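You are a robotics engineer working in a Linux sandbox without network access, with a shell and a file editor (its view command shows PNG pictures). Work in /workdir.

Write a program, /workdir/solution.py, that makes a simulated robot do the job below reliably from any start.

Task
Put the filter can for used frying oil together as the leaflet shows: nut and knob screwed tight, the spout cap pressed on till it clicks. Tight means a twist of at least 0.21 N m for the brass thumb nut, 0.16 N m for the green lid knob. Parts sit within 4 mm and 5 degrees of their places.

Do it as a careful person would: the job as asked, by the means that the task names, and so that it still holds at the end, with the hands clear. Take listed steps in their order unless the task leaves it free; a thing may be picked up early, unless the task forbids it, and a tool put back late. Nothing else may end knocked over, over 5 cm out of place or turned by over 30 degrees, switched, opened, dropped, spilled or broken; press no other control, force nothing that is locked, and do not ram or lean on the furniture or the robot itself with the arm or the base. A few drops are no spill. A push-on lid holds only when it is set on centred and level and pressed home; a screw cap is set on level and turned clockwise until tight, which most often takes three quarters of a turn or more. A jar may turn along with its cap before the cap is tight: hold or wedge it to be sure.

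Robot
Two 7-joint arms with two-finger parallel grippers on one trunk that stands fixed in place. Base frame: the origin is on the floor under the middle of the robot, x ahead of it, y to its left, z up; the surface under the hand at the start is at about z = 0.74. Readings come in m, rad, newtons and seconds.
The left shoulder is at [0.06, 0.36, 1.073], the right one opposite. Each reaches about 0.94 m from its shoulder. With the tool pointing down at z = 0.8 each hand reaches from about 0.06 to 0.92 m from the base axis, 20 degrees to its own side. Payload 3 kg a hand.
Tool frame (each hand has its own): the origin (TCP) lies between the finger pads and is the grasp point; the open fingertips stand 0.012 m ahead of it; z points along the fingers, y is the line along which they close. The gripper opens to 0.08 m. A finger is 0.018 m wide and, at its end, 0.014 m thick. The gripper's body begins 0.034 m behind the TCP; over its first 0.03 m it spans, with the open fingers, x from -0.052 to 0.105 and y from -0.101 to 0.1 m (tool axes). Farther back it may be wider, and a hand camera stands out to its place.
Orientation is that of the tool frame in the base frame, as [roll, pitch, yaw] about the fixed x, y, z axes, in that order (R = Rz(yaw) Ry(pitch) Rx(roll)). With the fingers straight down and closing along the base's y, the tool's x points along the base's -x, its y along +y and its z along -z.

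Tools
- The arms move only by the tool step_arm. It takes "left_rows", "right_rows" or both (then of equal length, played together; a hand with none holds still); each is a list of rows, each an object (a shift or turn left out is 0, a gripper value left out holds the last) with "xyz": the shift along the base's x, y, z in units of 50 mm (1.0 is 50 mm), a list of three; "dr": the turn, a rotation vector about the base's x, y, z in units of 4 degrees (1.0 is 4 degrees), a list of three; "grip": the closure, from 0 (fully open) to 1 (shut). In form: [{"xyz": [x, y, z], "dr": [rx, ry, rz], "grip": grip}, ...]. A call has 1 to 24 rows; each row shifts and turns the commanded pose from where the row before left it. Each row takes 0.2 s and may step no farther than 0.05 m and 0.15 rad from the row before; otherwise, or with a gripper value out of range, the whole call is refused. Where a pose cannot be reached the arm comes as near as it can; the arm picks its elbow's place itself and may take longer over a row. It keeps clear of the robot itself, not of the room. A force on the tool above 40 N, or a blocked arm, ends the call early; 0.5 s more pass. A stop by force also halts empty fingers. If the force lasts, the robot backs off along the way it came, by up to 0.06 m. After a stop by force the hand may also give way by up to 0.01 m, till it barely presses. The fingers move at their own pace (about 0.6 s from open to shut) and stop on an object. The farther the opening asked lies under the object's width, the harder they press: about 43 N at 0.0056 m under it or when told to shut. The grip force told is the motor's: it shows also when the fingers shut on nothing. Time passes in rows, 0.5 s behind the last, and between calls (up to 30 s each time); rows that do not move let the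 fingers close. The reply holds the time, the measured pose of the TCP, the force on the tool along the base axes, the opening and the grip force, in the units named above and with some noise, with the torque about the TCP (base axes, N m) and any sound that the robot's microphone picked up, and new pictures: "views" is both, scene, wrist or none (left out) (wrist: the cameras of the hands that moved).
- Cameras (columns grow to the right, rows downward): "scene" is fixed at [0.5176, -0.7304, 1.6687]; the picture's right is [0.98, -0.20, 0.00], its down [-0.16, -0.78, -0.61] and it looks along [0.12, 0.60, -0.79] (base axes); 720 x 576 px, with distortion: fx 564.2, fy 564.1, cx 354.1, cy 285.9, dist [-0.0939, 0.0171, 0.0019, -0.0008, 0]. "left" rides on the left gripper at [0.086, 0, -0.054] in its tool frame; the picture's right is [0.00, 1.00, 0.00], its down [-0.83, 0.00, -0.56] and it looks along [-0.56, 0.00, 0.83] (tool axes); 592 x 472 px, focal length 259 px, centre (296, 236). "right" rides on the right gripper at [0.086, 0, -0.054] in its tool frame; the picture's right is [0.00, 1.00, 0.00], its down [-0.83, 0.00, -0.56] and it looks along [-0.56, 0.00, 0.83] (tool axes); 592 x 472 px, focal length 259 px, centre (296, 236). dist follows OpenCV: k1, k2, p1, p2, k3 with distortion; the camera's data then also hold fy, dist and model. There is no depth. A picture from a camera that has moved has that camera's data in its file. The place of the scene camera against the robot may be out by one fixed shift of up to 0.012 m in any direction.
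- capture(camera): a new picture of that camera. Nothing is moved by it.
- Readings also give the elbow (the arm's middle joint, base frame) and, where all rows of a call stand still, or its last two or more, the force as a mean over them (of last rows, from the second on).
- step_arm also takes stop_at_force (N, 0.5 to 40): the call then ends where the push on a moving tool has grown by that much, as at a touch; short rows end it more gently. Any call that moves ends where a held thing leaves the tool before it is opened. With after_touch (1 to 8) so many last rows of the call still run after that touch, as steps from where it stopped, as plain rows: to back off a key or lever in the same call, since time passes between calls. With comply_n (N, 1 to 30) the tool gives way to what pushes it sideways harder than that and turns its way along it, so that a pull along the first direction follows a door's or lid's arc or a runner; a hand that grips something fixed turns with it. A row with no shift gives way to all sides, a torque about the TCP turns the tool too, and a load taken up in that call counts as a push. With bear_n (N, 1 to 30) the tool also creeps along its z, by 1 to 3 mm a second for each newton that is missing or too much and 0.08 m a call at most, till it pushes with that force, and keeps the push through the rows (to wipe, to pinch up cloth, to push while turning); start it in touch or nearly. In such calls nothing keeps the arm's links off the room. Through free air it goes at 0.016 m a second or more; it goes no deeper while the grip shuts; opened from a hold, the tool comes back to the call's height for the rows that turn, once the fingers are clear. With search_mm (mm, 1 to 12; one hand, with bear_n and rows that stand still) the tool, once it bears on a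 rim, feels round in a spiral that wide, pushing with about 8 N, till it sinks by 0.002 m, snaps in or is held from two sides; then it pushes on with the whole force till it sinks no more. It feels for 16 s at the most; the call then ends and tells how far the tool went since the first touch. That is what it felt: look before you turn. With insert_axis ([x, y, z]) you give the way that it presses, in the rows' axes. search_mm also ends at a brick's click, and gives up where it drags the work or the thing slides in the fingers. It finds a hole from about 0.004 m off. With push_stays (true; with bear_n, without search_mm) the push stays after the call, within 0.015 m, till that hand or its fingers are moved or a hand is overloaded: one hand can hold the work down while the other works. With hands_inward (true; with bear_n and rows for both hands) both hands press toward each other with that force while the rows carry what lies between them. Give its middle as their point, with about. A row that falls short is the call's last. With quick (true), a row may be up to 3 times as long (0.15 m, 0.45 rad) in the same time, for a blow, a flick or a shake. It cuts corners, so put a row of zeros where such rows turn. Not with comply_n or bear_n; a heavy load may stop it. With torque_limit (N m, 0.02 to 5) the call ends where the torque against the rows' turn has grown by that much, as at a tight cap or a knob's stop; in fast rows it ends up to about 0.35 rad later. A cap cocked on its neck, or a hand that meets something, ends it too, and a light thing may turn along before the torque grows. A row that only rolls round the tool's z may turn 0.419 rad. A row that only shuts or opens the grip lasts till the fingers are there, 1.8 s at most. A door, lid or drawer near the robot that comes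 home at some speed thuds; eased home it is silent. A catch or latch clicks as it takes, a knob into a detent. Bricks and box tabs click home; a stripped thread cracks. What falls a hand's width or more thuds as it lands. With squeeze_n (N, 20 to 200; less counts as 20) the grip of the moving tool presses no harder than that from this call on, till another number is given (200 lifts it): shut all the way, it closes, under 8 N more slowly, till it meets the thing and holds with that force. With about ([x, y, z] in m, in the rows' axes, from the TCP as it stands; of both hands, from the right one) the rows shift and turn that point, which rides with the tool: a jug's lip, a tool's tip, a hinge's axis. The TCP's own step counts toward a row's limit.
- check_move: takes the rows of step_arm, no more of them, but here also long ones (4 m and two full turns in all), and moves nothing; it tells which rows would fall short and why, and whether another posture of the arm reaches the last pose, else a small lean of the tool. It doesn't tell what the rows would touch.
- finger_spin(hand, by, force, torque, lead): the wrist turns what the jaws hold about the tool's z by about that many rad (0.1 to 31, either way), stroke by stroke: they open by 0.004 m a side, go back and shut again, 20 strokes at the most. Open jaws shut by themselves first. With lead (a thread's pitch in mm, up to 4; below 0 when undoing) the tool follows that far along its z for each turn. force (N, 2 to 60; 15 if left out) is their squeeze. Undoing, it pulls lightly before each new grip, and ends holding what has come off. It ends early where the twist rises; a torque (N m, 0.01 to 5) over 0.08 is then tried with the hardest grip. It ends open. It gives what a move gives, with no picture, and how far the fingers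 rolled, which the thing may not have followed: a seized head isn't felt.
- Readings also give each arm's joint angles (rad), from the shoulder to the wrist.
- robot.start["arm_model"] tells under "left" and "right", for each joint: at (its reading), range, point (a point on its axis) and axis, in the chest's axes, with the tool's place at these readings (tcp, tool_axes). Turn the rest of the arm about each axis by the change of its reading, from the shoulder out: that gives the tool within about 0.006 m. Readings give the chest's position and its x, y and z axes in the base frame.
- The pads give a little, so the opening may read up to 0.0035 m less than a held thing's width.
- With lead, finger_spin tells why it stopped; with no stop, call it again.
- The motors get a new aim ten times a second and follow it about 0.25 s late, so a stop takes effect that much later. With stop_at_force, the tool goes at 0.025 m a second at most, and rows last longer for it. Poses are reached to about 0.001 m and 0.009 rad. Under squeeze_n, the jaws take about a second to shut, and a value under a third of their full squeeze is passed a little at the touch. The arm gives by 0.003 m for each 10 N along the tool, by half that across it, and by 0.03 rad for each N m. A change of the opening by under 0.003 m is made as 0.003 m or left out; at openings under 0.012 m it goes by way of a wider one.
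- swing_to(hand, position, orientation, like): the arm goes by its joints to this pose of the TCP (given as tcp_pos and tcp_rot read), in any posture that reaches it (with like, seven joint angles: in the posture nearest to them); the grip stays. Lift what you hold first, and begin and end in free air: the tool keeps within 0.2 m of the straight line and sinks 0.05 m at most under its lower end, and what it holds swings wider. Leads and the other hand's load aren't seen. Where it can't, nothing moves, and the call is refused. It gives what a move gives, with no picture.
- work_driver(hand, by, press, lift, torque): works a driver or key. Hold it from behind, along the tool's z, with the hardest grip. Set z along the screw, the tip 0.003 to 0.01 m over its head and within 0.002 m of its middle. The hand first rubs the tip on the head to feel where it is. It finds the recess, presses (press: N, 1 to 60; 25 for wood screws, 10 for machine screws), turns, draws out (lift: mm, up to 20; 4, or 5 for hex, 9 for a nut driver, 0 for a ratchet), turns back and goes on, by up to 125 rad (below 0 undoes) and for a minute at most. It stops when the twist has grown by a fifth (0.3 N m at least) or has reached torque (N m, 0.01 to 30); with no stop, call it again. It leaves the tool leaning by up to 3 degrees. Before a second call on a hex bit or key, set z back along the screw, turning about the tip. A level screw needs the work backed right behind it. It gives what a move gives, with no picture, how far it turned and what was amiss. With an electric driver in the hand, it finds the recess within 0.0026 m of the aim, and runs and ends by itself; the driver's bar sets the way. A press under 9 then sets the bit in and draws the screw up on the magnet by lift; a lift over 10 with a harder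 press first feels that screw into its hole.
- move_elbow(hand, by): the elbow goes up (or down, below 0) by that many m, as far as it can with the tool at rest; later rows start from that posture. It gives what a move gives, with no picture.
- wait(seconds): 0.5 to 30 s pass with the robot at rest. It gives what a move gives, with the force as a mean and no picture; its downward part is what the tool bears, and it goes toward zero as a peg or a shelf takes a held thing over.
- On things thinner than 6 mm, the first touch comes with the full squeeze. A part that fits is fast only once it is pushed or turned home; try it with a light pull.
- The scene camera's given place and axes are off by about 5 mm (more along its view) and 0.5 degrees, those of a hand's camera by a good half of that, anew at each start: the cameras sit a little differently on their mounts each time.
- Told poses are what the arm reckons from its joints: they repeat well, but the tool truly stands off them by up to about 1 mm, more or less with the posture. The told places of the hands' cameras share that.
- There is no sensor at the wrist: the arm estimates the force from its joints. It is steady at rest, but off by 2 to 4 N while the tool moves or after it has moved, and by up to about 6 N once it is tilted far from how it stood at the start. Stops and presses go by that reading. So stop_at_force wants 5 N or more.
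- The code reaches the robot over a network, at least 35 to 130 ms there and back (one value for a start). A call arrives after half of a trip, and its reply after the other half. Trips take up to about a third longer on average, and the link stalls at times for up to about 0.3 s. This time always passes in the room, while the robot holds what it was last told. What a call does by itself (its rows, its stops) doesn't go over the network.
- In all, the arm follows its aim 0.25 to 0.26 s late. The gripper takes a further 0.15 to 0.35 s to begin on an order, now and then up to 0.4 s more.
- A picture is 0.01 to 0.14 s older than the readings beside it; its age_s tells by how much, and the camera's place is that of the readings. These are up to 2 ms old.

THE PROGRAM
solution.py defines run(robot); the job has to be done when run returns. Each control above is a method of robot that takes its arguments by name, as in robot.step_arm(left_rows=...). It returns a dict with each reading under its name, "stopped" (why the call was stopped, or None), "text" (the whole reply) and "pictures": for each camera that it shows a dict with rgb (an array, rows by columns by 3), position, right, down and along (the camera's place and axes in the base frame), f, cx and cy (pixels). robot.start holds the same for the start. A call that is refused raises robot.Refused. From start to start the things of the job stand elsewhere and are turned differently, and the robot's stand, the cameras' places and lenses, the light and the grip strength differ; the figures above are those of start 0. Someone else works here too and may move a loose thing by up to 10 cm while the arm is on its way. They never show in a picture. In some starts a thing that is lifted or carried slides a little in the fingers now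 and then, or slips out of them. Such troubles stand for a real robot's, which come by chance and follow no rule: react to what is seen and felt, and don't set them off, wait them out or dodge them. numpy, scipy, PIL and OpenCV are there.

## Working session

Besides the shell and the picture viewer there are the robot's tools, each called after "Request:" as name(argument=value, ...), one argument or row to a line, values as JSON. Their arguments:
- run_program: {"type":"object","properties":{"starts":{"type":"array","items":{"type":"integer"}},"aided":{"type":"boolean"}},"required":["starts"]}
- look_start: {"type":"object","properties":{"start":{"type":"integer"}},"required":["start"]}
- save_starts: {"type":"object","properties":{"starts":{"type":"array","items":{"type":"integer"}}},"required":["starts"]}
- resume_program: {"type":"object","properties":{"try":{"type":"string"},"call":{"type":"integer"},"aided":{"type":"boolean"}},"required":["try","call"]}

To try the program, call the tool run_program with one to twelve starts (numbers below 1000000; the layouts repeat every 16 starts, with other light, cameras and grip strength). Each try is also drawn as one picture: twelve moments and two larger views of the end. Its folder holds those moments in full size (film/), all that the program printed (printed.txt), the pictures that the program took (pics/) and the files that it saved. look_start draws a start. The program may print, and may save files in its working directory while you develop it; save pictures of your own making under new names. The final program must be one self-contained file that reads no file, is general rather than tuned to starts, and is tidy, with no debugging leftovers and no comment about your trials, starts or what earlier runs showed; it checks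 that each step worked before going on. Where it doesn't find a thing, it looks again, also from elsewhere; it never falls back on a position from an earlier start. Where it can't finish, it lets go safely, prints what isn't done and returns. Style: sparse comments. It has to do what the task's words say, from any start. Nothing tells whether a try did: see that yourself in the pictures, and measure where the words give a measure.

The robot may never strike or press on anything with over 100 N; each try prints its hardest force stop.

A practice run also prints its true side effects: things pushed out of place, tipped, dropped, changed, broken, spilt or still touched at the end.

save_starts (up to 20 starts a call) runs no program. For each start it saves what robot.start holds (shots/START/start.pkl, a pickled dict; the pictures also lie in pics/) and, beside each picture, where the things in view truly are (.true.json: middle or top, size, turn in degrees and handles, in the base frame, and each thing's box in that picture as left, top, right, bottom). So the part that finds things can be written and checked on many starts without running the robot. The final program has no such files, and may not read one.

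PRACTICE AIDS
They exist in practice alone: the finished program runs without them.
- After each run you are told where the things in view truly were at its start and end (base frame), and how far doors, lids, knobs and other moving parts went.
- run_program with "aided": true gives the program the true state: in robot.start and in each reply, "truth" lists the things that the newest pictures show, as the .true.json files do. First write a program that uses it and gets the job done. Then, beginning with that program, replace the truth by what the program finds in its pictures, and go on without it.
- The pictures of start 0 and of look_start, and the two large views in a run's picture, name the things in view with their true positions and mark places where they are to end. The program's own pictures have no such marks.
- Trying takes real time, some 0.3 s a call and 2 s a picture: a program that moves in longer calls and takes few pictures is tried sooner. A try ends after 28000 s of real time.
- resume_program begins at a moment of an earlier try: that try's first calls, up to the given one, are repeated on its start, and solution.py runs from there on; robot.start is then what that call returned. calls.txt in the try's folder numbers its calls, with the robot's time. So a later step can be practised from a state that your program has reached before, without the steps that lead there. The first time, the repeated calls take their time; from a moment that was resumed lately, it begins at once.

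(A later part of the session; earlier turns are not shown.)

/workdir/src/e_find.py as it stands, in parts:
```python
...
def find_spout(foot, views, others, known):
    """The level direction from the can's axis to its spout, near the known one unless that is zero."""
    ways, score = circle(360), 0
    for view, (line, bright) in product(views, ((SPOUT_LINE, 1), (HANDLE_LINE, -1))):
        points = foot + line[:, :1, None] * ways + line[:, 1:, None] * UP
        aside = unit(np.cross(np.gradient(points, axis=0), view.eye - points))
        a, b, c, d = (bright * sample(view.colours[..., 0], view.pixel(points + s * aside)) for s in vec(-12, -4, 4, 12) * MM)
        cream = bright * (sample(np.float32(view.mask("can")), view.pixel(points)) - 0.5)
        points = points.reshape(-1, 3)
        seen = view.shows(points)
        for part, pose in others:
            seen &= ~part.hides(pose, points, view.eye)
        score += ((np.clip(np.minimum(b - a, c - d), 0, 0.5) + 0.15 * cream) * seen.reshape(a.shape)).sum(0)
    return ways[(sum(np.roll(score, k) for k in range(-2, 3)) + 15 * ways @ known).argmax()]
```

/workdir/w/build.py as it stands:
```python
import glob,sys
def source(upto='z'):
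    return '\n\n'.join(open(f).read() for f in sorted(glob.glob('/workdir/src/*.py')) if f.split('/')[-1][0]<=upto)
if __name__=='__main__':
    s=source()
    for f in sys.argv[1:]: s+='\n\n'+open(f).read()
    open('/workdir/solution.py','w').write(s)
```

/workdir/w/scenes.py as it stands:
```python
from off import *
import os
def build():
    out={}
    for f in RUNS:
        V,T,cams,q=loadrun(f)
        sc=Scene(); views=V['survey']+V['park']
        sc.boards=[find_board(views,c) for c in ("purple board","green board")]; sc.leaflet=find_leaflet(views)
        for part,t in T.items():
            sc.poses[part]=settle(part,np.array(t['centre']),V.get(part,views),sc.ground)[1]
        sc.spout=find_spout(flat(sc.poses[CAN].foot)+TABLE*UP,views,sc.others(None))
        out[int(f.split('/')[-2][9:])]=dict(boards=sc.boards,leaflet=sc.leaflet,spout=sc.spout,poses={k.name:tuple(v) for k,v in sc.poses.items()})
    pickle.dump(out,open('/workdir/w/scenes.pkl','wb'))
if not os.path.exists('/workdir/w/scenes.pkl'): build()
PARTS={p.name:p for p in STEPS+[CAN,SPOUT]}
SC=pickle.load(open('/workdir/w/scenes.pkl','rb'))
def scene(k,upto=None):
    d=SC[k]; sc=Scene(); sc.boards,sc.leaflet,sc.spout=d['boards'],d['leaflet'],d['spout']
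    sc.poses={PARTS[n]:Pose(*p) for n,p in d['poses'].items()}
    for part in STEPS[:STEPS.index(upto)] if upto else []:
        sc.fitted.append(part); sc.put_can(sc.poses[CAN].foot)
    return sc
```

```bash
cd /workdir && sed -n 1,290p src/i_job.py
```

```text
MATES = {BOWL: CAN, CARTRIDGE: BOWL, NUT: BOWL, SIEVE: BOWL, LID: SIEVE, KNOB: LID, CAP: SPOUT}
TIPPED = rot(14 * DEG * Y) @ DOWN
# Where each hand looks from, turned how far inward and with which opening: first, and while something is missing.
STATIONS = [[(0.56, 0.24, 0, 0.08), (0.7, 0.24, 0, 0.04), (0.45, 0.38, 0, 0.06)],
            [(0.76, 0.17, 90, 0.08), (0.55, 0.2, 90, 0.08)],
            [(0.42, 0.05, 0, 0.08), (0.62, 0.03, 0, 0.08), (0.66, 0.4, 0, 0.08)]]


def downward(R):
    """The way in which a held part slides between the pads, in the tool's frame."""
    return unit(R[2] * [-1, 0, -1])


def held_pose(part, hold, view):
    """The score and the pose, in the tool's frame, that the hand's camera makes of the held part."""
    view = copy(view)
    view.load = None
    p, R = view.tool
    give, lean = (2 * MM, (3 if grip_for(part, hold).reach else 0.5) * MM, 2 * MM), (0.04, 0.15, 0.04)
    found = []
    for turn, sink in product(vec(0, -8, 8) * DEG, vec(0, 4, 8, 12, 16) * MM):
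        guess = hold.out_of(sink * downward(R), rot(turn * Y)).out_of(p, R)
        pose = fit(part, guess, [view], give=give, lean=lean, axes=R, reaches=(8, 6, 4, 3, 2, 2))
        found.append((quality(part, pose, [view]) - 0.1 * bool(turn or sink), pose.into(p, R)))
    return max(found, key=lambda f: f[0])


class Job:
    def __init__(self, robot):
        readings = dict(robot.start)
        self.arms = {name: Arm(robot, name, readings) for name in SIDE}
        self.scene, self.calibrated = Scene(), False
        self.fastened, self.sightings, self.misses = set(), {}, 0

    def planner(self, part=None, arm=None):
        """A planner that keeps clear of all but the part and, for one arm, of the other hand."""
        clouds = [self.scene.cloud(part)]
        if arm:
            other = self.arms[OTHER[arm.name]]
            clouds.append(other.p + box_points(hand_boxes(other.opening), 5) @ other.R.T)
        return Planner(self.scene, np.vstack(clouds))

    # Getting about

    def travel(self, arm, p, R, within=3 * MM):
        """Goes up, across and down, as high as it takes to pass over everything."""
        boxes, levels = hand_boxes(arm.opening, arm.load), np.arange(max(arm.p[2], p[2]), 1.25, 0.015)
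        # The robot keeps its hands apart by itself if no way is well clear of the other one.
        for planner, level in product((self.planner(arm=arm), self.planner()), levels):
            stops = [(arm.p, arm.R), (flat(arm.p) + level * UP, arm.R), (flat(p) + level * UP, R)]
            if planner.tightness(arm.name, boxes, way(arm.name, stops[1], stops[2], 0.025), 0.01) < np.inf:
                break
        else:
            raise Trouble(f"the {arm.name} hand has no clear way")
        # Below the can's top the hand feels its way down, since things may have been moved.
        safe = self.scene.height() + 0.01 - (box_points(boxes) @ R[2]).min()
        stops.append((flat(p) + np.clip(safe, p[2], level) * UP, R))
        stride = 0.025 if arm.load else 0.04
        arm.follow([pose for a, b in zip(stops, stops[1:]) for pose in way(arm.name, a, b, stride)])
        arm.raise_elbow()
        if arm.p[2] > p[2] + 5 * MM and arm.feel(p - arm.p, 5 * MM, 9):
            arm.shift(0.04 * UP)
            raise Lost(f"something is in the {arm.name} hand's way")
        arm.move(p, R, within)

    def park(self, arm):
        p = vec(0.52, 0.42 * SIDE[arm.name], 1.15)
        if norm(arm.p - p) > 0.02:
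            self.travel(arm, p, rot(-SIDE[arm.name] * 80 * DEG * UP) @ DOWN, 0.02)

    def use(self, name):
        self.park(self.arms[OTHER[name]])
        return self.arms[name]

    # Looking

    def survey(self, wanted, views):
        """Looks over the whole table for the can and the loose parts, from more places if need be."""
        scene = self.scene
        self.sightings.clear()
        for stations in STATIONS:
            for name in SIDE:
                arm = self.use(name)
                for x, y, yaw, opening in stations:
                    self.travel(arm, vec(x, y * SIDE[name], 1.1), rot(-SIDE[name] * yaw * DEG * UP) @ TIPPED, 0.02)
                    if not arm.load:
                        arm.grip(opening)
                    views.append(arm.look())
            if stations is STATIONS[1] and CAN in scene.poses:
                views += self.look_at(arm, scene.top(), scene.poses[scene.top()], 0.1)
            if not self.calibrated:
                for arm in self.arms.values():
                    arm.camera.calibrate([view for view in views if view.camera is arm.camera])
                boards = [find_board(views, colour) for colour in ("purple board", "green board")]
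                scene.boards, scene.leaflet = [b for b in boards if b is not None], find_leaflet(views)
                self.calibrated = True
            score = self.identify(views, wanted)
            if score > LIKE_ENOUGH + 0.07:
                return
        if not score or wanted not in scene.poses and not self.holder():
            raise Lost(f"the {wanted.name if score else 'can'} is not to be seen")

    def identify(self, views, wanted):
        """Finds the can and the loose parts; returns how sure the wanted one is, or 0 if the can is not found."""
        scene, top, held = self.scene, self.scene.top(), self.holder() and self.holder().load.part
        loose = [part for part in sorted(STEPS, key=lambda part: -part.radius)
                 if part not in scene.fitted and part not in self.fastened and part is not held]
        known, scene.poses, scores = scene.poses, {}, {}

        def find(part, least):
            if part not in scene.poses:
                scores[part], pose = scene.locate(part, views, known.get(part), part is wanted)
                scene.poses.update({part: pose} if scores[part] > least else {})

        for least, part in product((SURE, LIKE_ENOUGH), [top] + [part for part in loose if not part.small]):
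            find(part, least)
        can = scene.poses.get(top)
        # The part whose turn it is may have come to rest on the can and hide its top.
        if not can and wanted in scene.poses and scene.rides(wanted):
            can = scene.poses[wanted] if scene.poses[wanted].tilt() < 4 * DEG else known.get(top)
        if not can:
            scene.poses = known
            return 0
        self.note_can(can.foot, views)
        scene.poses.update({part: scene.seat(part) for part in self.fastened})
        for part in sorted((part for part in loose if part.small), key=lambda part: part is wanted):
            find(part, LIKE_ENOUGH)
        # What is out of sight is still kept clear of, and looked for first, where it was.
        scene.poses.update({part: known[part] for part in loose if part in known and part not in scene.poses})
        return max(scores[wanted], 0.01) if wanted in loose else 1

    def note_can(self, middle, views):
        scene = self.scene
        covers = [(part, Pose(flat(middle) + (TABLE + part.seat) * UP, UP)) for part in scene.fitted if not part.small]
        scene.spout = find_spout(flat(middle) + TABLE * UP, views, covers, scene.spout)
        scene.put_can(middle)

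    def look_at(self, arm, part, pose, slant=0.55):
        """Two close pictures of the part from different sides."""
        planner, views = self.planner(arm=arm), []
        over_can = norm(flat(pose.foot - self.scene.seat(CAN).foot)) < 0.12 and pose.foot[2] > TABLE + 0.05
        lowest = self.scene.height() + 0.02 if over_can or part is CAN else TABLE + 0.06
        for _ in range(2):
            vantage = planner.vantage(arm, part, pose, [view.eye for view in views], lowest, slant)
            if vantage is None:
                raise Trouble(f"the {arm.name} hand cannot get a look at the {part.name}")
            self.travel(arm, *vantage)
            views.append(arm.look())
        return views

    def check_seen(self, part, pose, views):
        others = self.scene.others(part)
        for view in views:
            found = support(part, pose, [view], others)
            if len(found) > 12 and found.mean() < 0.33:
                raise Lost(f"the {part.name} is not where it was", views[-1:])

    def measure_loose(self, part, views, anew):
        """Fits a part that lies about, where it was or, if anew, wherever and however it shows best."""
        scene, others = self.scene, self.scene.others(part)
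        guess = scene.poses.pop(part)
        if anew:
            score, guess = scene.locate(part, views, guess)
            if score < LIKE_ENOUGH:
                raise Lost(f"the {part.name} is not where it was", views[-1:])
        pose = levelled(part, fit(part, guess, views, others, give=(0.005, 0.005, 0.003)), views, scene.ground, others)
        self.check_seen(part, pose, views)
        scene.poses[part] = pose
        return pose

    def measure_level(self, part, guess, views):
        """Fits a part of the can that stands level at a known height."""
        scene = self.scene
        pose = shift_to_fit(part, guess, views, scene.others(part), 0.01)
        pose = fit(part, pose, views, scene.others(part), give=(0.005, 0.005, 0.7 * MM), lean=(0.005,) * 3)
        self.check_seen(part, pose, views)
        return pose

    def measure_top(self, views):
        scene, top = self.scene, self.scene.top()
        scene.put_can(shift_to_fit(top, scene.poses[top], views, (), 0.01).foot)
        pose = self.measure_level(top, scene.poses[top], views)
        scene.put_can(pose.foot)
        return pose

    def measure_can(self, views):
        """Follows small shifts and turns of the can."""
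        self.note_can(self.measure_top(views).foot, views)

    def measure_mate(self, part, views):
        """Where the part is to go, by what it goes onto."""
        scene = self.scene
        if part is CAP:
            pose = self.measure_level(SPOUT, scene.seat(SPOUT), views)
            scene.spout = unit(flat(pose.foot - scene.seat(CAN).foot))
        else:
            pose = self.measure_top(views)
        return Pose(flat(pose.at(part.seat + GRIPS[part].meet - MATES[part].seat)) + (TABLE + part.seat) * UP, UP)

    def check_load(self, arm, view):
        """Follows the held part if it has slid in the fingers; returns whether the picture bears the hold out."""
        part, hold, seen = arm.load
        score, now = held_pose(part, seen, view)
        if score < 0.25:
            return False
        # One picture tells little of a small part's distance, so only its shift across the line of sight counts.
        across, down = unit(np.cross(Y, part.middle(seen) - LENS)), downward(arm.R)
        slid, share = (part.middle(now) - part.middle(seen)) @ across, down @ across
        if not part.small:
            arm.load = view.load = Load(part, now, now)
        elif abs(slid) > 1.3 * MM and abs(share) > 0.3:
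            axis = swing(seen.axis, now.axis) @ hold.axis if between(seen.axis, now.axis) > 9 * DEG else hold.axis
            arm.load = view.load = Load(part, Pose(part.middle(hold) + slid / share * down - axis * part.height / 2, axis), now)
        return True

    # Taking up and putting down

    def holder(self):
        return next((arm for arm in self.arms.values() if arm.load), None)

    def plan(self, part):
        plan = self.planner(part).take(part)
        if not plan:
            self.make_room(part)
            raise Lost(f"the can had to be moved for the {part.name}")
        return plan

    def close_in(self, arm, p, R, name):
        """Brings the open fingers round the thing from just behind it, feeling for anything in the way."""
        arm.move(p - 0.03 * R[:, 2], R)
        if arm.feel(p - arm.p, 3 * MM) and norm(arm.p - p) > 2 * MM:
            arm.shift(-HOVER * R[:, 2])
            raise Lost(f"the fingers met something on their way to the {name}")
        arm.move(p, R)

    def clasp(self, arm, width, wide, name):
        arm.grip(0)
        if not max(0.6 * MM, width - 2.5 * MM) < arm.opening < width + 2.5 * MM:
            arm.grip(wide)
            arm.shift(-HOVER * arm.R[:, 2])
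            raise Lost(f"the grip on the {name} is wrong")

    def take_handle(self, arm, shift):
        """Grips the can's handle so that the can may then slide by shift."""
        aim = self.planner().slide(shift, [arm.name])
        if aim is None:
            raise Trouble("the can's handle is out of reach")
        _, p, R = aim
        arm.grip(HANDLE_WIDE)
        self.travel(arm, p - HOVER * R[:, 2], R)
        self.close_in(arm, p, R, "handle")
        self.clasp(arm, HANDLE_WIDTH, HANDLE_WIDE, "handle")

    def leave_handle(self, arm):
        arm.grip(HANDLE_WIDE)
        arm.shift(-HOVER * arm.R[:, 2])

    def make_room(self, part):
        """Slides the can by its handle to the nearest place at which the part can be taken and put in."""
        scene, planner = self.scene, self.planner()
        shift = planner.freeing_shift(part)
        if shift is None:
            raise Lost(f"neither hand can take the {part.name}")
        arm = self.use(planner.slide(shift)[0])
        arm.grip(0.08)
        self.measure_can(self.look_at(arm, scene.top(), scene.poses[scene.top()]))
        self.take_handle(arm, shift)
        start = arm.p
        arm.feel(shift, 5 * MM, 18)
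        scene.shift_can(arm.p - start)
        self.leave_handle(arm)

    def pick(self, part):
        scene, name = self.scene, self.plan(part).name
        if part is CAP and SPOUT not in self.sightings:
            arm = self.use("left" if scene.spout[1] > 0 else "right")
            arm.grip(0.08)
            views = self.look_at(arm, SPOUT, scene.seat(SPOUT))
            self.measure_can(views)
            self.measure_mate(CAP, views)
            self.sightings[SPOUT] = views
        arm = self.use(name)
        arm.grip(0.08)
        views = self.look_at(arm, part, scene.poses[part])
        pose = self.measure_loose(part, views, anew=True)
        if scene.in_place(part):
            return
        _, name, hold, R = self.plan(part)
        arm, grip = self.use(name), grip_for(part, hold)
        p, R = tool_pose(hold, pose, R)
```

```bash
cd /workdir && sed -n 290,560p src/i_job.py; cat w/debug.py w/resume.py
```

```text
        p, R = tool_pose(hold, pose, R)
        self.travel(arm, p - HOVER * R[:, 2], R)
        arm.grip(grip.wide)
        pose = self.measure_loose(part, views + [arm.look()], anew=False)
        self.close_in(arm, *tool_pose(hold, pose, R), part.name)
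        self.clasp(arm, grip.width, grip.wide, part.name)
        taken = pinched(part, scene.poses.pop(part).into(arm.p, arm.R))
        hold = Pose(vec(taken.foot[0], pinched(part, hold).foot[1], taken.foot[2]), taken.axis)
        arm.load, self.misses = Load(part, hold, held_pose(part, hold, arm.look())[1]), 0
        arm.shift(0.035 * UP, 6 * MM)
        if not self.check_load(arm, arm.look()) or norm(part.middle(arm.load.hold) - part.middle(hold)) > 4.5 * MM:
            scene.poses[part] = pose
            self.set_down(arm)
            raise Trouble(f"the {part.name} slides in the fingers")

    def put_down(self, arm):
        """Leaves the held part between the arms, upright or as nearly so as the hand can turn it."""
        scene, (part, hold, _) = self.scene, arm.load
        planner = self.planner(part, arm)
        aim = (planner.put_down(arm.name, part, hold, planner.good_spots(part))[1]
               or planner.put_down(arm.name, part, hold, scene.free_spots(part))[1])
        if aim is None:
            raise Trouble(f"there is no room to put the {part.name} down")
        p, R = aim
        self.travel(arm, p + 0.03 * UP, R)
        spot = flat(part.middle(hold.out_of(p, R)))
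        scene.poses[part] = Pose(spot + scene.ground(spot[None])[0] * UP, UP)
        self.set_down(arm)

    def set_down(self, arm):
        part, hold, _ = arm.load
        arm.feel(-0.04 * UP, 2 * MM)
        arm.shift(0.5 * MM * UP)
        arm.grip(grip_for(part, hold).wide)
        arm.shift(-(HOVER if part.small else 2 * HOVER) * arm.R[:, 2])

    # Putting in

    def put_in(self, arm):
        """Sets the held part into its place; returns False if it is not held right for that."""
        scene, part = self.scene, arm.load.part
        grip, mate = GRIPS[part], MATES[part]
        R = self.planner(part).put_in(arm.name, part, arm.load.hold)[1]
        if R is None or self.misses > 1:
            return False
        views = [view for view in self.sightings.get(mate, []) if view.camera is arm.camera]
        if self.misses:
            views = self.look_at(arm, mate, scene.seat(mate))
        above = max(grip.meet + 0.025, (scene.height() + 0.014 - scene.seat(part).foot[2]) * (part is not CAP))
        self.travel(arm, *tool_pose(arm.load.hold, Pose(scene.seat(part).at(above), UP), R))
        if part is not CAP:
            return self.let_in(arm, views, above)
        # The other hand holds the can by its handle, so that it does not tip under the push on its spout.
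        other = self.arms[OTHER[arm.name]]
        self.take_handle(other, 0 * UP)
        try:
            return self.let_in(arm, views, above)
        finally:
            self.leave_handle(other)

    def let_in(self, arm, views, above):
        """Brings the held part from above its place into it; returns False if it has shifted too far for that."""
        scene, part = self.scene, arm.load.part
        grip = GRIPS[part]
        views.append(arm.look())
        if not self.check_load(arm, views[-1]) or abs(lean_of(arm.load.hold)) > grip.lean + 2 * DEG:
            return False
        seat = self.measure_mate(part, views)
        arm.sounds.clear()
        self.lower(arm, seat, above)
        if part in THREADS:
            scene.poses[part] = Pose(seat.at(grip.rest), UP)
            self.screw(arm, part)
            return True
        if part is CAP:
            self.press_home(arm)
        elif part is not CARTRIDGE:
            arm.shift(MM * UP)
        arm.grip(grip.wide)
        scene.poses[part] = seat
        arm.shift(0.04 * UP)
        return True

    def lower(self, arm, seat, above):
        """Lowers the held part onto its place, feeling for anything in the way."""
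        part, hold, _ = arm.load
        grip = GRIPS[part]

        def aim(height):
            return tool_pose(hold, Pose(seat.at(height), UP), arm.R)

        def height():
            return hold.out_of(arm.p, arm.R).foot[2] - seat.foot[2]

        # The hand cannot follow the cartridge to the bowl's floor: it is let go on the post.
        lands = part is not CARTRIDGE
        arm.move(*aim(above))
        touched = arm.feel(aim(grip.meet + 4 * MM)[0] - arm.p, 4 * MM)
        if not touched:
            arm.move(*aim(grip.meet + 4 * MM), within=0.25 * MM)
            touched = arm.feel((grip.rest - 8 * MM * lands - height()) * UP)
        short = height() > grip.rest + min(4 * MM, 0.55 * (grip.meet - grip.rest))
        if (short or lands and not touched) and not (part in THREADS and self.has_caught(arm)):
            arm.shift((above - height()) * UP)
            self.misses += 1
            raise Trouble(f"the {part.name} {'stops short of' if short else 'does not meet'} its place")

    def has_caught(self, arm):
        """Lifts the held thumb screw a little; if what it goes onto comes along, lowers it again."""
        mate = MATES[arm.load.part]
        pose, start = self.scene.poses[mate], arm.p
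        arm.shift(9 * MM * UP, 2 * MM)
        view = arm.look()
        lifted = max(quality(mate, Pose(pose.at(rise), UP), [view]) for rise in vec(4, 6, 8, 10) * MM)
        if lifted < quality(mate, pose, [view]):
            return False
        arm.feel(start - arm.p - 4 * MM * UP)
        return True

    def grip_screw(self, arm, part, middle, height, yaw):
        """Takes hold of a thumb screw on its thread, from just above."""
        p, R = flat(middle) + (TABLE + part.seat + THREADS[part].held + height) * UP, rot(yaw * UP) @ DOWN
        arm.move(p + 4 * MM * UP, R, 2 * MM, 0.04)
        arm.raise_elbow()
        arm.move(p, R)
        self.clasp(arm, GRIPS[part].width, GRIPS[part].wide, part.name)

    def reach_screw(self, part):
        """Brings an open hand round a thumb screw that is on its thread."""
        _, name, hold, R = self.plan(part)
        arm = self.use(name)
        p, R = tool_pose(hold, self.scene.poses[part], R)
        arm.grip(GRIPS[part].wide)
        self.travel(arm, p + HOVER * UP, R)
        self.close_in(arm, p + 4 * MM * UP, R, part.name)
        return arm

    def screw(self, arm, part):
        """Turns the part stroke by stroke, pressing so that what is under it stays put, until it is tight."""
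        thread, foot = THREADS[part], self.scene.poses[part].foot
        left, press, twist, tight = foot[2] - TABLE - part.seat, thread.press, 0, 0
        straight = bearing(foot - shoulder(arm.name)) + SIDE[arm.name] * ROLL_MIDDLE
        for stroke in range(40):
            near = twist > 0.1 or left <= 0
            if not arm.load:
                # Short strokes start crosswise in turn, so that each grip brings the part back to the middle.
                roll = 0.3 + 0.78 * (-1) ** stroke if near else 2.2
                self.grip_screw(arm, part, foot, max(left, 0), straight + roll)
            room = ROLL_SPAN + SIDE[arm.name] * (arm.read("joint angles")[6] - ROLL_MIDDLE) - 0.1
            count, angle = (6, 9 * DEG) if near else (int(np.clip(room / (12 * DEG), 1, 21)), 12 * DEG)
            arm.load = None
            arm.step([row()] * 3 + [row(turn=-angle * UP)] * count, bear_n=press if near else 8)
            twist = arm.read("ft_torque")[2]
            arm.grip(GRIPS[part].wide)
            twist -= arm.read("ft_torque")[2]
            arm.shift(0.012 * UP)
            left -= count * angle / (2 * np.pi) * thread.lead
            tight += near and twist >= thread.twist
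            press = min(press + 1.5 * bool(near and 0.1 < twist < thread.twist), 26)
            if tight == 2:
                break
        arm.shift(0.04 * UP)
        self.scene.poses[part] = self.scene.seat(part)
        if tight < 2:
            raise Lost(f"the {part.name} does not get tight")
        self.fastened.add(part)

    def press_home(self, arm):
        """Pushes the cap down in small steps until it clicks."""
        start = arm.read("contact_force")[2]
        for _ in range(14):
            clicked = any("snap" in sound or "click" in sound for sound in arm.sounds)
            arm.step([row(-1.2 * MM * UP), row(), row()])
            if clicked:
                return self.fastened.add(CAP)
            if arm.read("contact_force")[2] - start > 30 and not arm.sounds:
                break

    def check_fitted(self, arm, part):
        """Looks whether the part sits level and at its height."""
        scene = self.scene
        views = self.look_at(arm, part, scene.poses[part])
        if part.small and part is not CAP:
            self.measure_can(views)
        others = scene.others(part)
        pose = shift_to_fit(part, scene.poses[part], views, others, 0.008)
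        pose = fit(part, pose, views, others, give=(0.005,) * 3, lean=(0.02 if part.small else 0.1,) * 3)
        self.check_seen(part, pose, views)
        scene.poses[part] = pose
        if not scene.in_place(part):
            # What has clicked or is tight must not be pulled at: it is looked for again instead.
            raise (Lost if part in self.fastened else Trouble)(f"the {part.name} does not sit right")
        if pose.foot[2] > TABLE + part.seat + 2.5 * MM:
            self.fastened.discard(part)
            raise Trouble(f"the {part.name} is not down yet")
        scene.fitted.append(part)
        scene.put_can(scene.poses[scene.top()].foot)
        self.sightings[scene.top()] = views

    def fit_part(self, part):
        scene, arm = self.scene, None
        for _ in range(10):
            if self.holder():
                arm = self.use(self.holder().name)
                if not self.put_in(arm):
                    self.put_down(arm)
            elif not scene.in_place(part):
                self.pick(part)
            elif part in THREADS and part not in self.fastened:
                arm = self.reach_screw(part)
                self.screw(arm, part)
            else:
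                return self.check_fitted(self.use(arm.name if arm else self.plan(part).name), part)
        raise Trouble(f"the {part.name} cannot be taken the right way")

    def centre_lid(self, part):
        """Looks whether the play of the parts has left the lid off the can's axis, and draws it back by its knob."""
        scene = self.scene
        for _ in range(4):
            arm = self.use(self.plan(part).name)
            arm.grip(0.08)
            views = self.look_at(arm, CAN, scene.poses[CAN], 0.9)
            lid = self.measure_level(LID, scene.poses[LID], views)
            scene.put_can(lid.foot)
            can = self.measure_level(CAN, scene.poses[CAN], views)
            off = flat(lid.foot - can.foot)
            if norm(off) < 1.8 * MM:
                return
            arm = self.reach_screw(part)
            yaw = min(bearing(off) + vec(1, -1) * np.pi / 2, key=lambda a: strain(arm.name, arm.p, rot(a * UP) @ DOWN))
            self.grip_screw(arm, part, can.foot, 0, yaw)
            arm.grip(GRIPS[part].wide)
            arm.shift(0.04 * UP)
            scene.put_can(can.foot)
        raise Trouble("the lid does not stay in the middle")

    def persist(self, step, part):
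        """Tries the step a few times, looking anew when something is lost; returns whether it worked."""
        last = None
        for _ in range(12):
            try:
                if isinstance(last, Lost) or part not in self.scene.poses and not self.holder():
                    self.survey(part, getattr(last, "views", []))
                step(part)
                return True
            except Trouble as trouble:
                print(f"{part.name}: {trouble}")
                last = trouble
        return False

    def withdraw(self):
        for arm in sorted(self.arms.values(), key=lambda arm: not arm.load):
            try:
                if arm.load:
                    self.put_down(self.use(arm.name))
                self.park(arm)
            except Trouble as trouble:
                print(f"{arm.name} hand: {trouble}")


def run(robot):
    job = Job(robot)
    done = all(job.persist(job.fit_part, part) for part in STEPS) and job.persist(job.centre_lid, KNOB)
    job.withdraw()
    left = [part.name for part in STEPS if part not in job.scene.fitted] or ["centring the lid"]
    print("The can is put together." if done else "Not done: " + ", ".join(left))
import pickle, traceback, time as _time
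np.set_printoptions(precision=1, suppress=True, linewidth=220, legacy='1.25')
_N = {'cream oil can': CAN, 'filter bowl': BOWL, 'filter cartridge': CARTRIDGE, 'mesh sieve': SIEVE, 'oil can lid': LID,
      'brass thumb nut': NUT, 'green lid knob': KNOB, 'spout cap': CAP}
_T, _LOG, _S = {}, [], {'t': 0, 'tag': '', 'calls': 0, 't0': _time.time()}
def _p(*a):
    with open('dbg.txt', 'a') as f: print(f"[{_S['t']:.0f} c{_S['calls']} v{len(_LOG)} r{_time.time() - _S['t0']:.0f}]", *a, file=f)
def _mm(v): return np.round(np.asarray(v) * 1000, 1)
def _err(part, pose):
    t = _T.get(part)
    if not t: return f'at {_mm(part.middle(pose))} tilt {pose.tilt()/DEG:.1f}'
    return f"err {_mm(part.middle(pose) - t['centre'])} tilt {pose.tilt()/DEG:.1f}/{t['tilt']}"
def _wrap(cls, name, after=None, before=None):
    if not hasattr(cls, name): return
    old = getattr(cls, name)
    def new(self, *a, **k):
        if before: before(self, *a, **k)
        r = old(self, *a, **k)
        if after: after(self, r, *a, **k)
        return r
    setattr(cls, name, new)
class _Robot:
    def __init__(s, r): s.r, s.start, s.Refused = r, r.start, r.Refused
    def __getattr__(s, n):
        def f(**k):
            r = getattr(s.r, n)(**k); _S['calls'] += 1; _S['t'] = r.get('t', _S['t'])
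            _S['ey'] = max(_S.get('ey', 0), r['left_elbow'][1]) if 'left_elbow' in r else _S.get('ey', 0)
            if 'left_elbow' in r: _S.setdefault('trace', []).append((_S['t'], n, _S['tag'], {h: np.r_[r[h + '_tcp_pos'], r[h + '_tcp_rot'], r[h + '_elbow'], r[h + '_joint angles'], r[h + '_contact_force'], r[h + '_opening']] for h in SIDE}))
            st = r.get('stopped')
            if st and 'changed by as much' not in st: _p('STOP', st[:150])
            for l in r['text'].splitlines():
                if l.startswith('heard') or not l.startswith(('t:', 'left', 'right', 'chest', 'stop', 'truth', 'picture')): _p('  >>', l[:160])
            return r
        return f
def _look(arm, view, *a):
    now = {_N[t['name']]: t for t in arm.readings.get('truth') or [] if t['name'] in _N}
    for part, t in now.items():
        if part in _T and norm(np.array(t['centre']) - _T[part]['centre']) > .012 and not (arm.load and arm.load.part is part):
            if _S.get('held') is not part and (part is CAN or part not in _S['job'].scene.fitted): _p('  MOVED', part.name, _T[part]['centre'], '->', t['centre'], 'tilt', t['tilt'], 'yaw', _T[part]['yaw'], t['yaw'])
    if arm.load: _S['held'] = arm.load.part
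    _T.update(now)
    _LOG.append(dict(hand=arm.name, p=arm.p, R=arm.R, opening=arm.opening, tag=_S['tag'], truth={k.name: v for k, v in now.items()},
                     load=arm.load and (arm.load.part.name, tuple(arm.load.hold), tuple(arm.load.seen)), t=_S['t'], f=arm.camera.f, centre=arm.camera.centre,
                     poses={k.name: tuple(v) for k, v in _S['job'].scene.poses.items()}, fitted=[q.name for q in _S['job'].scene.fitted], spout=_S['job'].scene.spout))
_wrap(Arm, 'look', _look)
def _tag(name):
    def f(self, *a, **k):
        _S['tag'] = name + ' ' + ' '.join(x.name for x in a if isinstance(x, (Part, Arm))); _p(_S['tag'].upper())
    return f
for _n in ('survey', 'pick', 'put_down', 'put_in', 'check_fitted', 'take_handle', 'has_caught', 'set_down', 'make_room', 'centre_lid', 'reach_screw'): _wrap(Job, _n, before=_tag(_n))
_wrap(Job, '__init__', lambda j, r, *a: _S.update(job=j))
_wrap(Camera, 'calibrate', lambda c, r, v: _p('  calib', round(r, 2), _mm(c.shift[:3]), c.shift[3:] / DEG))
_wrap(Job, 'identify', lambda j, r, *a: _p('  ', round(r, 2), ' | '.join(f'{q.name} {_err(q, ps)}' for q, ps in j.scene.poses.items() if q not in j.scene.fitted or q is j.scene.top())))
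_wrap(Job, 'plan', lambda j, r, part: r and _p('  plan', r.name, f'lean {lean_of(r.hold)/DEG:.0f} cost {r.cost:.1f}'))
_wrap(Job, 'measure_loose', lambda j, r, part, views, *a, **k: _p('  loose', _err(part, r), 'q', [round(quality(part, r, [v], j.scene.others(part)), 2) for v in views]))
_wrap(Job, 'measure_level', lambda j, r, part, g, views: _p('  level', part.name, _mm(r.foot), _err(part, r), 'q', [round(quality(part, r, [v], j.scene.others(part)), 2) for v in views]))
_wrap(Job, 'note_can', lambda j, r, *a: _p('  spout', round(bearing(j.scene.spout) / DEG), CAN in _T and _T[CAN]['yaw'] + 180))
_wrap(Job, 'clasp', lambda j, r, arm, *a: a[-1] == 'handle' and _p('  clasp', _mm(arm.opening)))
def _load(j, r, arm, view):
    if not arm.load: return
    part, hold, seen = arm.load; t = _T.get(part)
    v = copy(view); v.load = None
    true = t and _mm((np.array(t['centre']) - arm.p) @ arm.R)
    _p('  load', 'hold', _mm(part.middle(hold)), f'{lean_of(hold)/DEG:.1f}', 'seen', _mm(part.middle(seen)), f'{lean_of(seen)/DEG:.1f}', 'true', true,
       f"tilt {hold.out_of(arm.p, arm.R).tilt()/DEG:.1f}/{t and t['tilt']}", 'q', round(quality(part, seen.out_of(*v.tool), [v]), 2), 'op', _mm(arm.opening), 'F', arm.read('grip_force'))
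_wrap(Job, 'check_load', _load)
_wrap(Job, 'lower', lambda j, r, arm, seat, *a: _p('  lowered to', _mm(arm.load.hold.out_of(arm.p, arm.R).foot - seat.foot), 'F', arm.read('contact_force')))
def _step(arm, r, rows, **k):
    if 'bear_n' in k: _S['tz'] = arm.read('ft_torque')[2]; _S['sp'] = 'L' if len(rows) > 9 else 's'
    elif 'tz' in _S: _S.setdefault('tw', []).append('%s%.2f' % (_S['sp'], _S.pop('tz') - arm.read('ft_torque')[2]))
    if rows[0].get('grip') == 1: _S['op'] = arm.opening
    if arm.load: _S['op'] = arm.opening
_wrap(Arm, 'step', _step)
_wrap(Job, 'screw', lambda j, r, *a: _p('  strokes', *_S.pop('tw', [])))
_wrap(Job, 'press_home', lambda j, r, arm: _p('  pressed', _mm(arm.p), arm.read('contact_force'), j.arms[OTHER[arm.name]].read('contact_force')))
def _rel(q):
    if q not in _T or CAN not in _T: return q.name
    s = heading(np.radians(_T[CAN]['yaw'] + 180.))
    return f"{q.name} {_mm(np.array(_T[q]['centre']) - _T[CAN]['centre'] - (.0013 + SPOUT_REACH * (q is CAP)) * s - (q.seat + q.height / 2 - .055) * UP)} {_T[q]['tilt']}"
_wrap(Job, 'check_fitted', lambda j, r, arm, part: (_p('  FITTED', _rel(part)), _dump()))
_wrap(Job, 'survey', lambda j, r, *a: _dump())
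_wrap(Arm, 'call', lambda arm, r, control, **k: 'by' in k and _p('  elbow', arm.name, _mm(arm.read('elbow'))))
_wrap(Planner, 'freeing_shift', lambda j, r, *a: _p('  shift', r if r is None else _mm(r)))
_oi = Trouble.__init__
def _ti(self, *a):
    _oi(self, *a); _p('!!', type(self).__name__, *a, [f.name for f in traceback.extract_stack()[-6:-1] if f.name != 'new'], 'op', _mm(_S.get('op', 0)), *_S.pop('tw', []))
Trouble.__init__ = _ti
_run = run
def _finish():
    job = _S['job']
    _p('END', ' | '.join(_rel(q) for q in STEPS), 'cpu', round(_time.process_time()), 'elbow y max', _S.get('ey'))
    _dump()
def _dump():
    job = _S['job']
    pickle.dump(dict(log=_LOG, trace=_S.get('trace'), cams={n: (a.camera.shift, a.camera.grey) for n, a in job.arms.items()}, boards=job.scene.boards, leaflet=job.scene.leaflet), open('dbg.pkl', 'wb'))
def run(robot):
    try:
        _run(_Robot(robot))
    except Exception:
        print('CRASH'); _p(traceback.format_exc())
    _finish()
_PARTS = {p.name: p for p in STEPS + [CAN, SPOUT]}
def restore(robot, run, v):
    d = pickle.load(open(f'/workdir/runs/{run}/dbg.pkl', 'rb')); e = d['log'][min(v, len(d['log']) - 1)]
    r = _Robot(robot); r.start = dict(robot.start)
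    f = {x['hand']: x for x in d['log']}
    r.start['pictures'] = {h: dict(f=f[h]['f'], cx=f[h]['centre'][0] + .5, cy=f[h]['centre'][1] + .5, rgb=np.zeros((472, 592, 3))) for h in SIDE}
    job = Job(r); sc = job.scene; job.calibrated = True
    for h in SIDE: job.arms[h].camera.shift, job.arms[h].camera.grey = d['cams'][h]
    sc.boards, sc.leaflet, sc.spout = d['boards'], d['leaflet'], e['spout']
    sc.poses = {_PARTS[k]: Pose(*p) for k, p in e['poses'].items()}; sc.fitted = [_PARTS[k] for k in e['fitted']]
    job.fastened = set(sc.fitted) & {NUT, KNOB, CAP}
    if e['load'] and job.arms[e['hand']].opening < .06 and job.arms[e['hand']].read('grip_force') > 10:
        job.arms[e['hand']].load = Load(_PARTS[e['load'][0]], Pose(*e['load'][1]), Pose(*e['load'][2]))
    return job
def resumed(body):
    def run(robot):
        try: body(robot)
        except Exception: print('CRASH'); _p(traceback.format_exc())
        _finish()
    return run
def go_on(job):
    done = all(job.persist(job.fit_part, part) for part in STEPS if part not in job.scene.fitted) and job.persist(job.centre_lid, KNOB)
    job.withdraw(); print('done', done)
def true_pose(part, axis=UP):
    return Pose(np.array(_T[part]['centre']) - axis * part.height / 2, axis)
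def overturn(job, part, name, spot, lean=30, by=125, z=.87):
    """test helper: picks the part and lets it go turned over"""
    sc = job.scene
    R0 = rot(lean * DEG * Y) @ rot(np.pi * UP) @ DOWN
    def plan(part):
        o = [(norm(rotvec(R @ R0.T)) + 5 * (hold.foot[1] * SIDE[name] < -.01), hold, R) for c, hold in holds(part, sc.poses[part]) for p, R in tool_poses(hold, sc.poses[part]) if strain(name, p, R) < 9]
        c, hold, R = min(o, key=lambda o: o[0]); return Plan(c, name, hold, R)
    job.plan = plan; job.pick(part); del job.plan
    arm = job.arms[name]
    job.travel(arm, vec(*spot, .97), R0)
    arm.step([row(turn=-by * DEG / 24 * Y)] * 24)
    arm.step([row((z - .97) / 5 * UP)] * 5)
    _p('turned', _mm(arm.p), arm.R[:, 2])
    arm.grip(.08); arm.step([row(vec(-.012, 0, .012))] * 8); arm.step([row(turn=(by - lean) * DEG / 24 * Y)] * 24)
    job.travel(arm, vec(*spot, 1.05), TIPPED); arm.look(); _p('landed', _T[part])
def portraits(job, part, name, n=2):
    arm = job.use(name); arm.grip(.08); _S['tag'] = 'portrait ' + part.name
    pose = job.scene.poses[part] = true_pose(part)
    for slant in (.4, 1.0)[:n]: job.look_at(arm, part, pose, slant)
    _p('portrait', _T[part])
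```

```bash
cd /workdir && python w/build.py w/debug.py && cat w/plantest.py | head -60 && (time python w/plantest.py 2>&1 | tail -60)
```

```text
from scenes import *
for k in (map(int,sys.argv[1:]) if sys.argv[1:] else sorted(SC)):
    sc=scene(k); out=[]
    for part in STEPS:
        t0=time.process_time(); s=part.name[:4]
        for n in range(4):
            pl=Planner(sc,sc.cloud(part)); plan=pl.take(part)
            if not plan:
                sh=Planner(sc,sc.cloud()).freeing_shift(part)
                s+=f' SLIDE{sh}'
                if sh is None: break
                sc.shift_can(sh); continue
            s+=f' {plan.name[0]}{lean_of(plan.hold)/DEG:.0f} c{plan.cost:.1f}'
            if pl.put_in(plan.name,part,plan.hold)[1] is not None: break
            c,(p,R)=pl.put_down(plan.name,part,plan.hold,pl.good_spots(part)); ps=plan.hold.out_of(p,R); spot=flat(part.middle(ps)); spot=spot+sc.ground(spot[None])[0]*UP
            s+=f' >{ps.tilt()/DEG:.0f}@{spot[:2]}'; sc.poses[part]=Pose(spot,UP)
        out.append(s+f' {time.process_time()-t0:.0f}s')
        sc.fitted.append(part); sc.put_can(sc.poses[CAN].foot)
    print(k,' | '.join(out),flush=True)
0 bowl l-10 c4.0 1s | cart r0 c2.7 0s | nut r0 c1.8 0s | siev r0 c1.3 0s | lid l-20 c1.4 1s | knob r20 c11.3 >0@[0.51 0.  ] r0 c1.7 2s | cap SLIDE[-0.1   0.06  0.  ] r-30 c16.7 >0@[ 0.48 -0.14] l-15 c4.3 158s
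1 bowl l0 c0.0 0s | cart l0 c3.1 0s | nut r0 c4.5 0s | siev r0 c1.3 0s | lid l25 c2.4 1s | knob r0 c1.3 0s | cap SLIDE[-0.07 -0.03  0.  ] l55 c20.8 >0@[0.4  0.04] l-30 c3.8 136s
2 bowl l0 c0.0 0s | cart l0 c7.8 0s | nut r15 c11.2 >0@[0.48 0.  ] r0 c1.9 3s | siev r0 c0.4 0s | lid l10 c0.6 0s | knob r-25 c13.7 >0@[0.45 0.06] r0 c1.5 2s | cap r-90 c32.8 >57@[0.44 0.06] l-20 c2.5 10s
3 bowl l0 c0.0 0s | cart r20 c11.2 >0@[0.5 0. ] r0 c1.6 5s | nut r0 c2.3 0s | siev r0 c1.3 0s | lid l-5 c0.4 0s | knob r0 c1.1 0s | cap l-20 c2.3 1s
5 bowl l0 c0.0 0s | cart r0 c1.8 1s | nut r0 c4.5 0s | siev r0 c1.3 0s | lid l-30 c15.4 >0@[0.46 0.02] r5 c0.3 5s | knob r0 c1.8 0s | cap r35 c15.1 >0@[0.46 0.04] l-20 c2.4 11s
7 bowl l0 c0.0 0s | cart r-30 c14.4 >0@[0.5 0. ] l0 c1.8 5s | nut r0 c2.5 0s | siev r0 c0.4 0s | lid l15 c0.8 1s | knob l0 c2.3 0s | cap l-20 c2.2 1s
8 bowl l10 c2.8 1s | cart r0 c1.8 0s | nut r0 c2.3 0s | siev r0 c1.4 0s | lid l0 c0.0 0s | knob l0 c1.2 0s | cap r15 c12.0 >0@[0.5 0. ] l-25 c2.8 12s
10 bowl l0 c0.2 0s | cart l0 c2.4 1s | nut r0 c4.0 0s | siev r0 c1.3 0s | lid l25 c1.9 1s | knob r-30 c16.2 >0@[ 0.47 -0.04] l0 c1.5 3s | cap l-25 c2.8 1s
12 bowl l0 c0.0 0s | cart l-5 c11.7 >0@[ 0.42 -0.1 ] l0 c1.5 6s | nut r0 c4.2 0s | siev r0 c0.4 0s | lid l25 c2.2 1s | knob l0 c1.1 0s | cap l-30 c5.9 1s
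13 bowl l35 c13.2 >0@[0.46 0.14] r0 c0.1 8s | cart l0 c1.4 1s | nut r0 c2.1 0s | siev r0 c1.3 0s | lid l5 c0.3 0s | knob r0 c2.7 0s | cap r-105 c36.1 >77@[ 0.42 -0.08] l-20 c3.5 17s
14 bowl l0 c0.0 0s | cart l0 c2.8 0s | nut r0 c2.3 0s | siev r0 c1.3 0s | lid l5 c0.4 0s | knob r0 c1.4 0s | cap r-5 c11.9 >0@[0.48 0.08] l-20 c2.4 12s
15 bowl l0 c0.1 0s | cart r35 c12.2 >0@[0.46 0.04] l0 c2.6 6s | nut l0 c5.3 0s | siev r0 c1.4 0s | lid l0 c0.0 0s | knob r50 c16.5 >0@[0.47 0.04] l0 c2.4 3s | cap l-20 c2.5 1s
real	7m8.:00s
user	6m50.521s
sys	0m17.137s
```

```bash
cd /workdir && cat w/t6.py | head -50; cat w/build.py
```

```text
from t5 import *
import itertools
class FakeJob(Job):
    def __init__(s,sc): s.scene=sc; s.arms={}; s.fastened=set(sc.fitted)&{NUT,KNOB,CAP}
only=sys.argv[2:] 
for name,views,T,sc in itertools.islice(sets(),int(sys.argv[1]),None,2):
    if name[:3]>'027' or only and not any(o in name for o in only): continue
    if ' v' in name and name[4:] not in ('start0 v0','start0 v11','start0 v72','start0 v101','start1 v17','start11 v16','start11 v27','start11 v46','start11 v62','start13 v40','start2 v66','start4 v49','start6 v17','start6 v29','start9 v22','start9 v67') and not name.endswith(' v0'): continue
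    if sc is None:
        sc=Scene(); b=[find_board(views,c) for c in ("purple board","green board")]; sc.boards=[x for x in b if x is not None]; sc.leaflet=find_leaflet(views)
    sc.poses={}
    wanted=next((p for p in STEPS if p not in sc.fitted),KNOB); j=FakeJob(sc); t0=time.time()
    r=j.identify(views,wanted); out=[]
    for p in [sc.top()]+[p for p in STEPS if p not in sc.fitted]:
        if p not in sc.poses: out.append(p.name.upper()+' MISSING'); continue
        if p not in T: out.append(p.name+' ?'); continue
        e=norm(p.middle(sc.poses[p])-T[p]['centre'])*1000; dt=sc.poses[p].tilt()/DEG-T[p]['tilt']
        if e>4 or abs(dt)>6: out.append(f"{p.name} {e:.0f}mm {sc.poses[p].tilt()/DEG:.0f}/{T[p]['tilt']}")
    print(name,wanted.name,round(r,2),'leaf',sc.leaflet and np.round(sc.leaflet[0][:2],2),' | '.join(out),round(time.time()-t0),'s',flush=True)
import glob,sys
def source(upto='z'):
    return '\n\n'.join(open(f).read() for f in sorted(glob.glob('/workdir/src/*.py')) if f.split('/')[-1][0]<=upto)
if __name__=='__main__':
    s=source()
    for f in sys.argv[1:]: s+='\n\n'+open(f).read()
    open('/workdir/solution.py','w').write(s)
```

```bash
cd /workdir && sed -i 's/+ 15 \* ways @ known/+ 25 * ways @ known/' src/e_find.py && grep -n "ways @ known" src/e_find.py && python w/build.py w/debug.py && rm -rf w/src_ctx8a && cp -r src w/src_ctx8a
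```

```text
241:    return ways[(sum(np.roll(score, k) for k in range(-2, 3)) + 25 * ways @ known).argmax()]
```

Request:
run_program(
  starts=[24,25,28,32],
  aided=true,
)

```text
start 24: the program ran to its end; ended at 1199 s after 633 calls; force stops 1, the hardest at 40 N; side effects: none; picture: runs/032_start24/film.png
truly, at the start (base frame, m): cream oil can middle [0.698, 0.017, 0.795], turned -91.0 degrees; filter bowl middle [0.867, 0.077, 0.78], turned -147.0 degrees; filter cartridge middle [0.575, -0.17, 0.762], turned -2.0 degrees; mesh sieve middle [0.742, -0.22, 0.761], turned 79.0 degrees; oil can lid middle [0.712, 0.36, 0.766], turned 83.0 degrees; brass thumb nut middle [0.585, -0.283, 0.757], turned 90.0 degrees; green lid knob middle [0.472, -0.087, 0.755], turned 16.0 degrees; spout cap middle [0.522, -0.318, 0.749], turned -153.0 degrees; purple drying board middle [0.705, -0.228, 0.744], turned -90.0 degrees; green drying board middle [0.714, 0.269, 0.744], turned -90.0 degrees; filter can leaflet middle [0.976, -0.246, 0.873], turned -92.0 degrees
truly, at the end (base frame, m): cream oil can middle [0.701, 0.017, 0.795], turned -94.0 degrees; filter bowl middle [0.701, 0.017, 0.86], turned -9.0 degrees; mesh sieve middle [0.701, 0.018, 0.889], turned 75.0 degrees; oil can lid middle [0.701, 0.018, 0.914], turned 158.0 degrees; green lid knob middle [0.701, 0.018, 0.937], turned -117.0 degrees; spout cap middle [0.707, 0.123, 0.845], turned -48.0 degrees
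The can is put together.

start 25: the program ran to its end; ended at 2061 s after 932 calls; force stops 1, the hardest at 40 N; side effects: none; picture: runs/032_start25/film.png
truly, at the start (base frame, m): cream oil can middle [0.65, -0.013, 0.795], turned -87.0 degrees; filter bowl middle [0.683, 0.314, 0.788], turned 26.0 degrees; filter cartridge middle [0.791, -0.014, 0.754], turned 20.0 degrees; mesh sieve middle [0.728, -0.343, 0.761], turned 3.0 degrees; oil can lid middle [0.495, 0.159, 0.763], turned -90.0 degrees; brass thumb nut middle [0.517, -0.341, 0.757], turned 96.0 degrees; green lid knob middle [0.511, -0.286, 0.763], turned -105.0 degrees; spout cap middle [0.761, -0.083, 0.749], turned 163.0 degrees; purple drying board middle [0.631, -0.273, 0.744], turned -84.0 degrees; green drying board middle [0.67, 0.236, 0.744], turned -82.0 degrees; filter can leaflet middle [0.93, -0.298, 0.873], turned -90.0 degrees
truly, at the end (base frame, m): cream oil can middle [0.619, 0.017, 0.795], turned -87.0 degrees; filter bowl middle [0.619, 0.018, 0.86], turned -161.0 degrees; mesh sieve middle [0.62, 0.019, 0.889], turned -107.0 degrees; oil can lid middle [0.62, 0.019, 0.914], turned -43.0 degrees; green lid knob middle [0.62, 0.019, 0.937], turned 165.0 degrees; spout cap middle [0.614, 0.124, 0.845], turned -161.0 degrees; purple drying board middle [0.631, -0.273, 0.744], turned -84.0 degrees
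bowl: the bowl slipped out of the fingers
cartridge: the can had to be moved for the cartridge
nut: the nut is not where it was
cap: the can had to be moved for the cap
cap: the cap slipped out of the fingers
cap: the cap stops short of its place
The can is put together.

start 28: the program ran to its end; ended at 1083 s after 568 calls; force stops 0; side effects: none; picture: runs/032_start28/film.png
truly, at the start (base frame, m): cream oil can middle [0.65, 0.123, 0.795], turned -87.0 degrees; filter bowl middle [0.718, 0.458, 0.786], turned 51.0 degrees; filter cartridge middle [0.778, 0.182, 0.754], turned 81.0 degrees; mesh sieve middle [0.711, -0.18, 0.761], turned -90.0 degrees; oil can lid middle [0.463, 0.317, 0.763], turned 144.0 degrees; brass thumb nut middle [0.535, -0.183, 0.757], turned 90.0 degrees; green lid knob middle [0.598, -0.089, 0.763], turned 133.0 degrees; spout cap middle [0.406, -0.229, 0.749], turned 149.0 degrees; purple drying board middle [0.655, -0.128, 0.744], turned -90.0 degrees; green drying board middle [0.653, 0.366, 0.744], turned -96.0 degrees; filter can leaflet middle [0.934, -0.137, 0.873], turned -90.0 degrees
truly, at the end (base frame, m): cream oil can middle [0.653, 0.124, 0.795], turned -88.0 degrees; filter bowl middle [0.655, 0.124, 0.86], turned 148.0 degrees; mesh sieve middle [0.654, 0.125, 0.889], turned -149.0 degrees; oil can lid middle [0.653, 0.125, 0.914], turned -175.0 degrees; green lid knob middle [0.653, 0.125, 0.937], turned 2.0 degrees; spout cap middle [0.649, 0.23, 0.845], turned 174.0 degrees; green drying board middle [0.653, 0.366, 0.744], turned -96.0 degrees
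The can is put together.

start 32: the program ran to its end; ended at 1311 s after 672 calls; force stops 0; side effects: none; picture: runs/032_start32/film.png
truly, at the start (base frame, m): cream oil can middle [0.743, -0.071, 0.795], turned -77.0 degrees; filter bowl middle [0.904, 0.169, 0.788], turned -109.0 degrees; filter cartridge middle [0.54, -0.184, 0.754], turned -167.0 degrees; mesh sieve middle [0.819, -0.339, 0.761], turned 89.0 degrees; oil can lid middle [0.594, 0.199, 0.764], turned 18.0 degrees; brass thumb nut middle [0.621, -0.39, 0.757], turned 89.0 degrees; green lid knob middle [0.489, -0.324, 0.755], turned 9.0 degrees; spout cap middle [0.883, -0.121, 0.749], turned 72.0 degrees; green drying board middle [0.76, 0.161, 0.744], turned -90.0 degrees; purple drying board middle [0.741, -0.337, 0.744], turned -91.0 degrees
truly, at the end (base frame, m): cream oil can middle [0.644, -0.01, 0.795], turned -81.0 degrees; filter bowl middle [0.645, -0.009, 0.86], turned -91.0 degrees; mesh sieve middle [0.645, -0.009, 0.889], turned 53.0 degrees; oil can lid middle [0.645, -0.009, 0.914], turned -172.0 degrees; green lid knob middle [0.645, -0.009, 0.937], turned -56.0 degrees; spout cap middle [0.627, 0.095, 0.845], turned -124.0 degrees
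cap: the can had to be moved for the cap
cap: the cap slides in the fingers
The can is put together.
```

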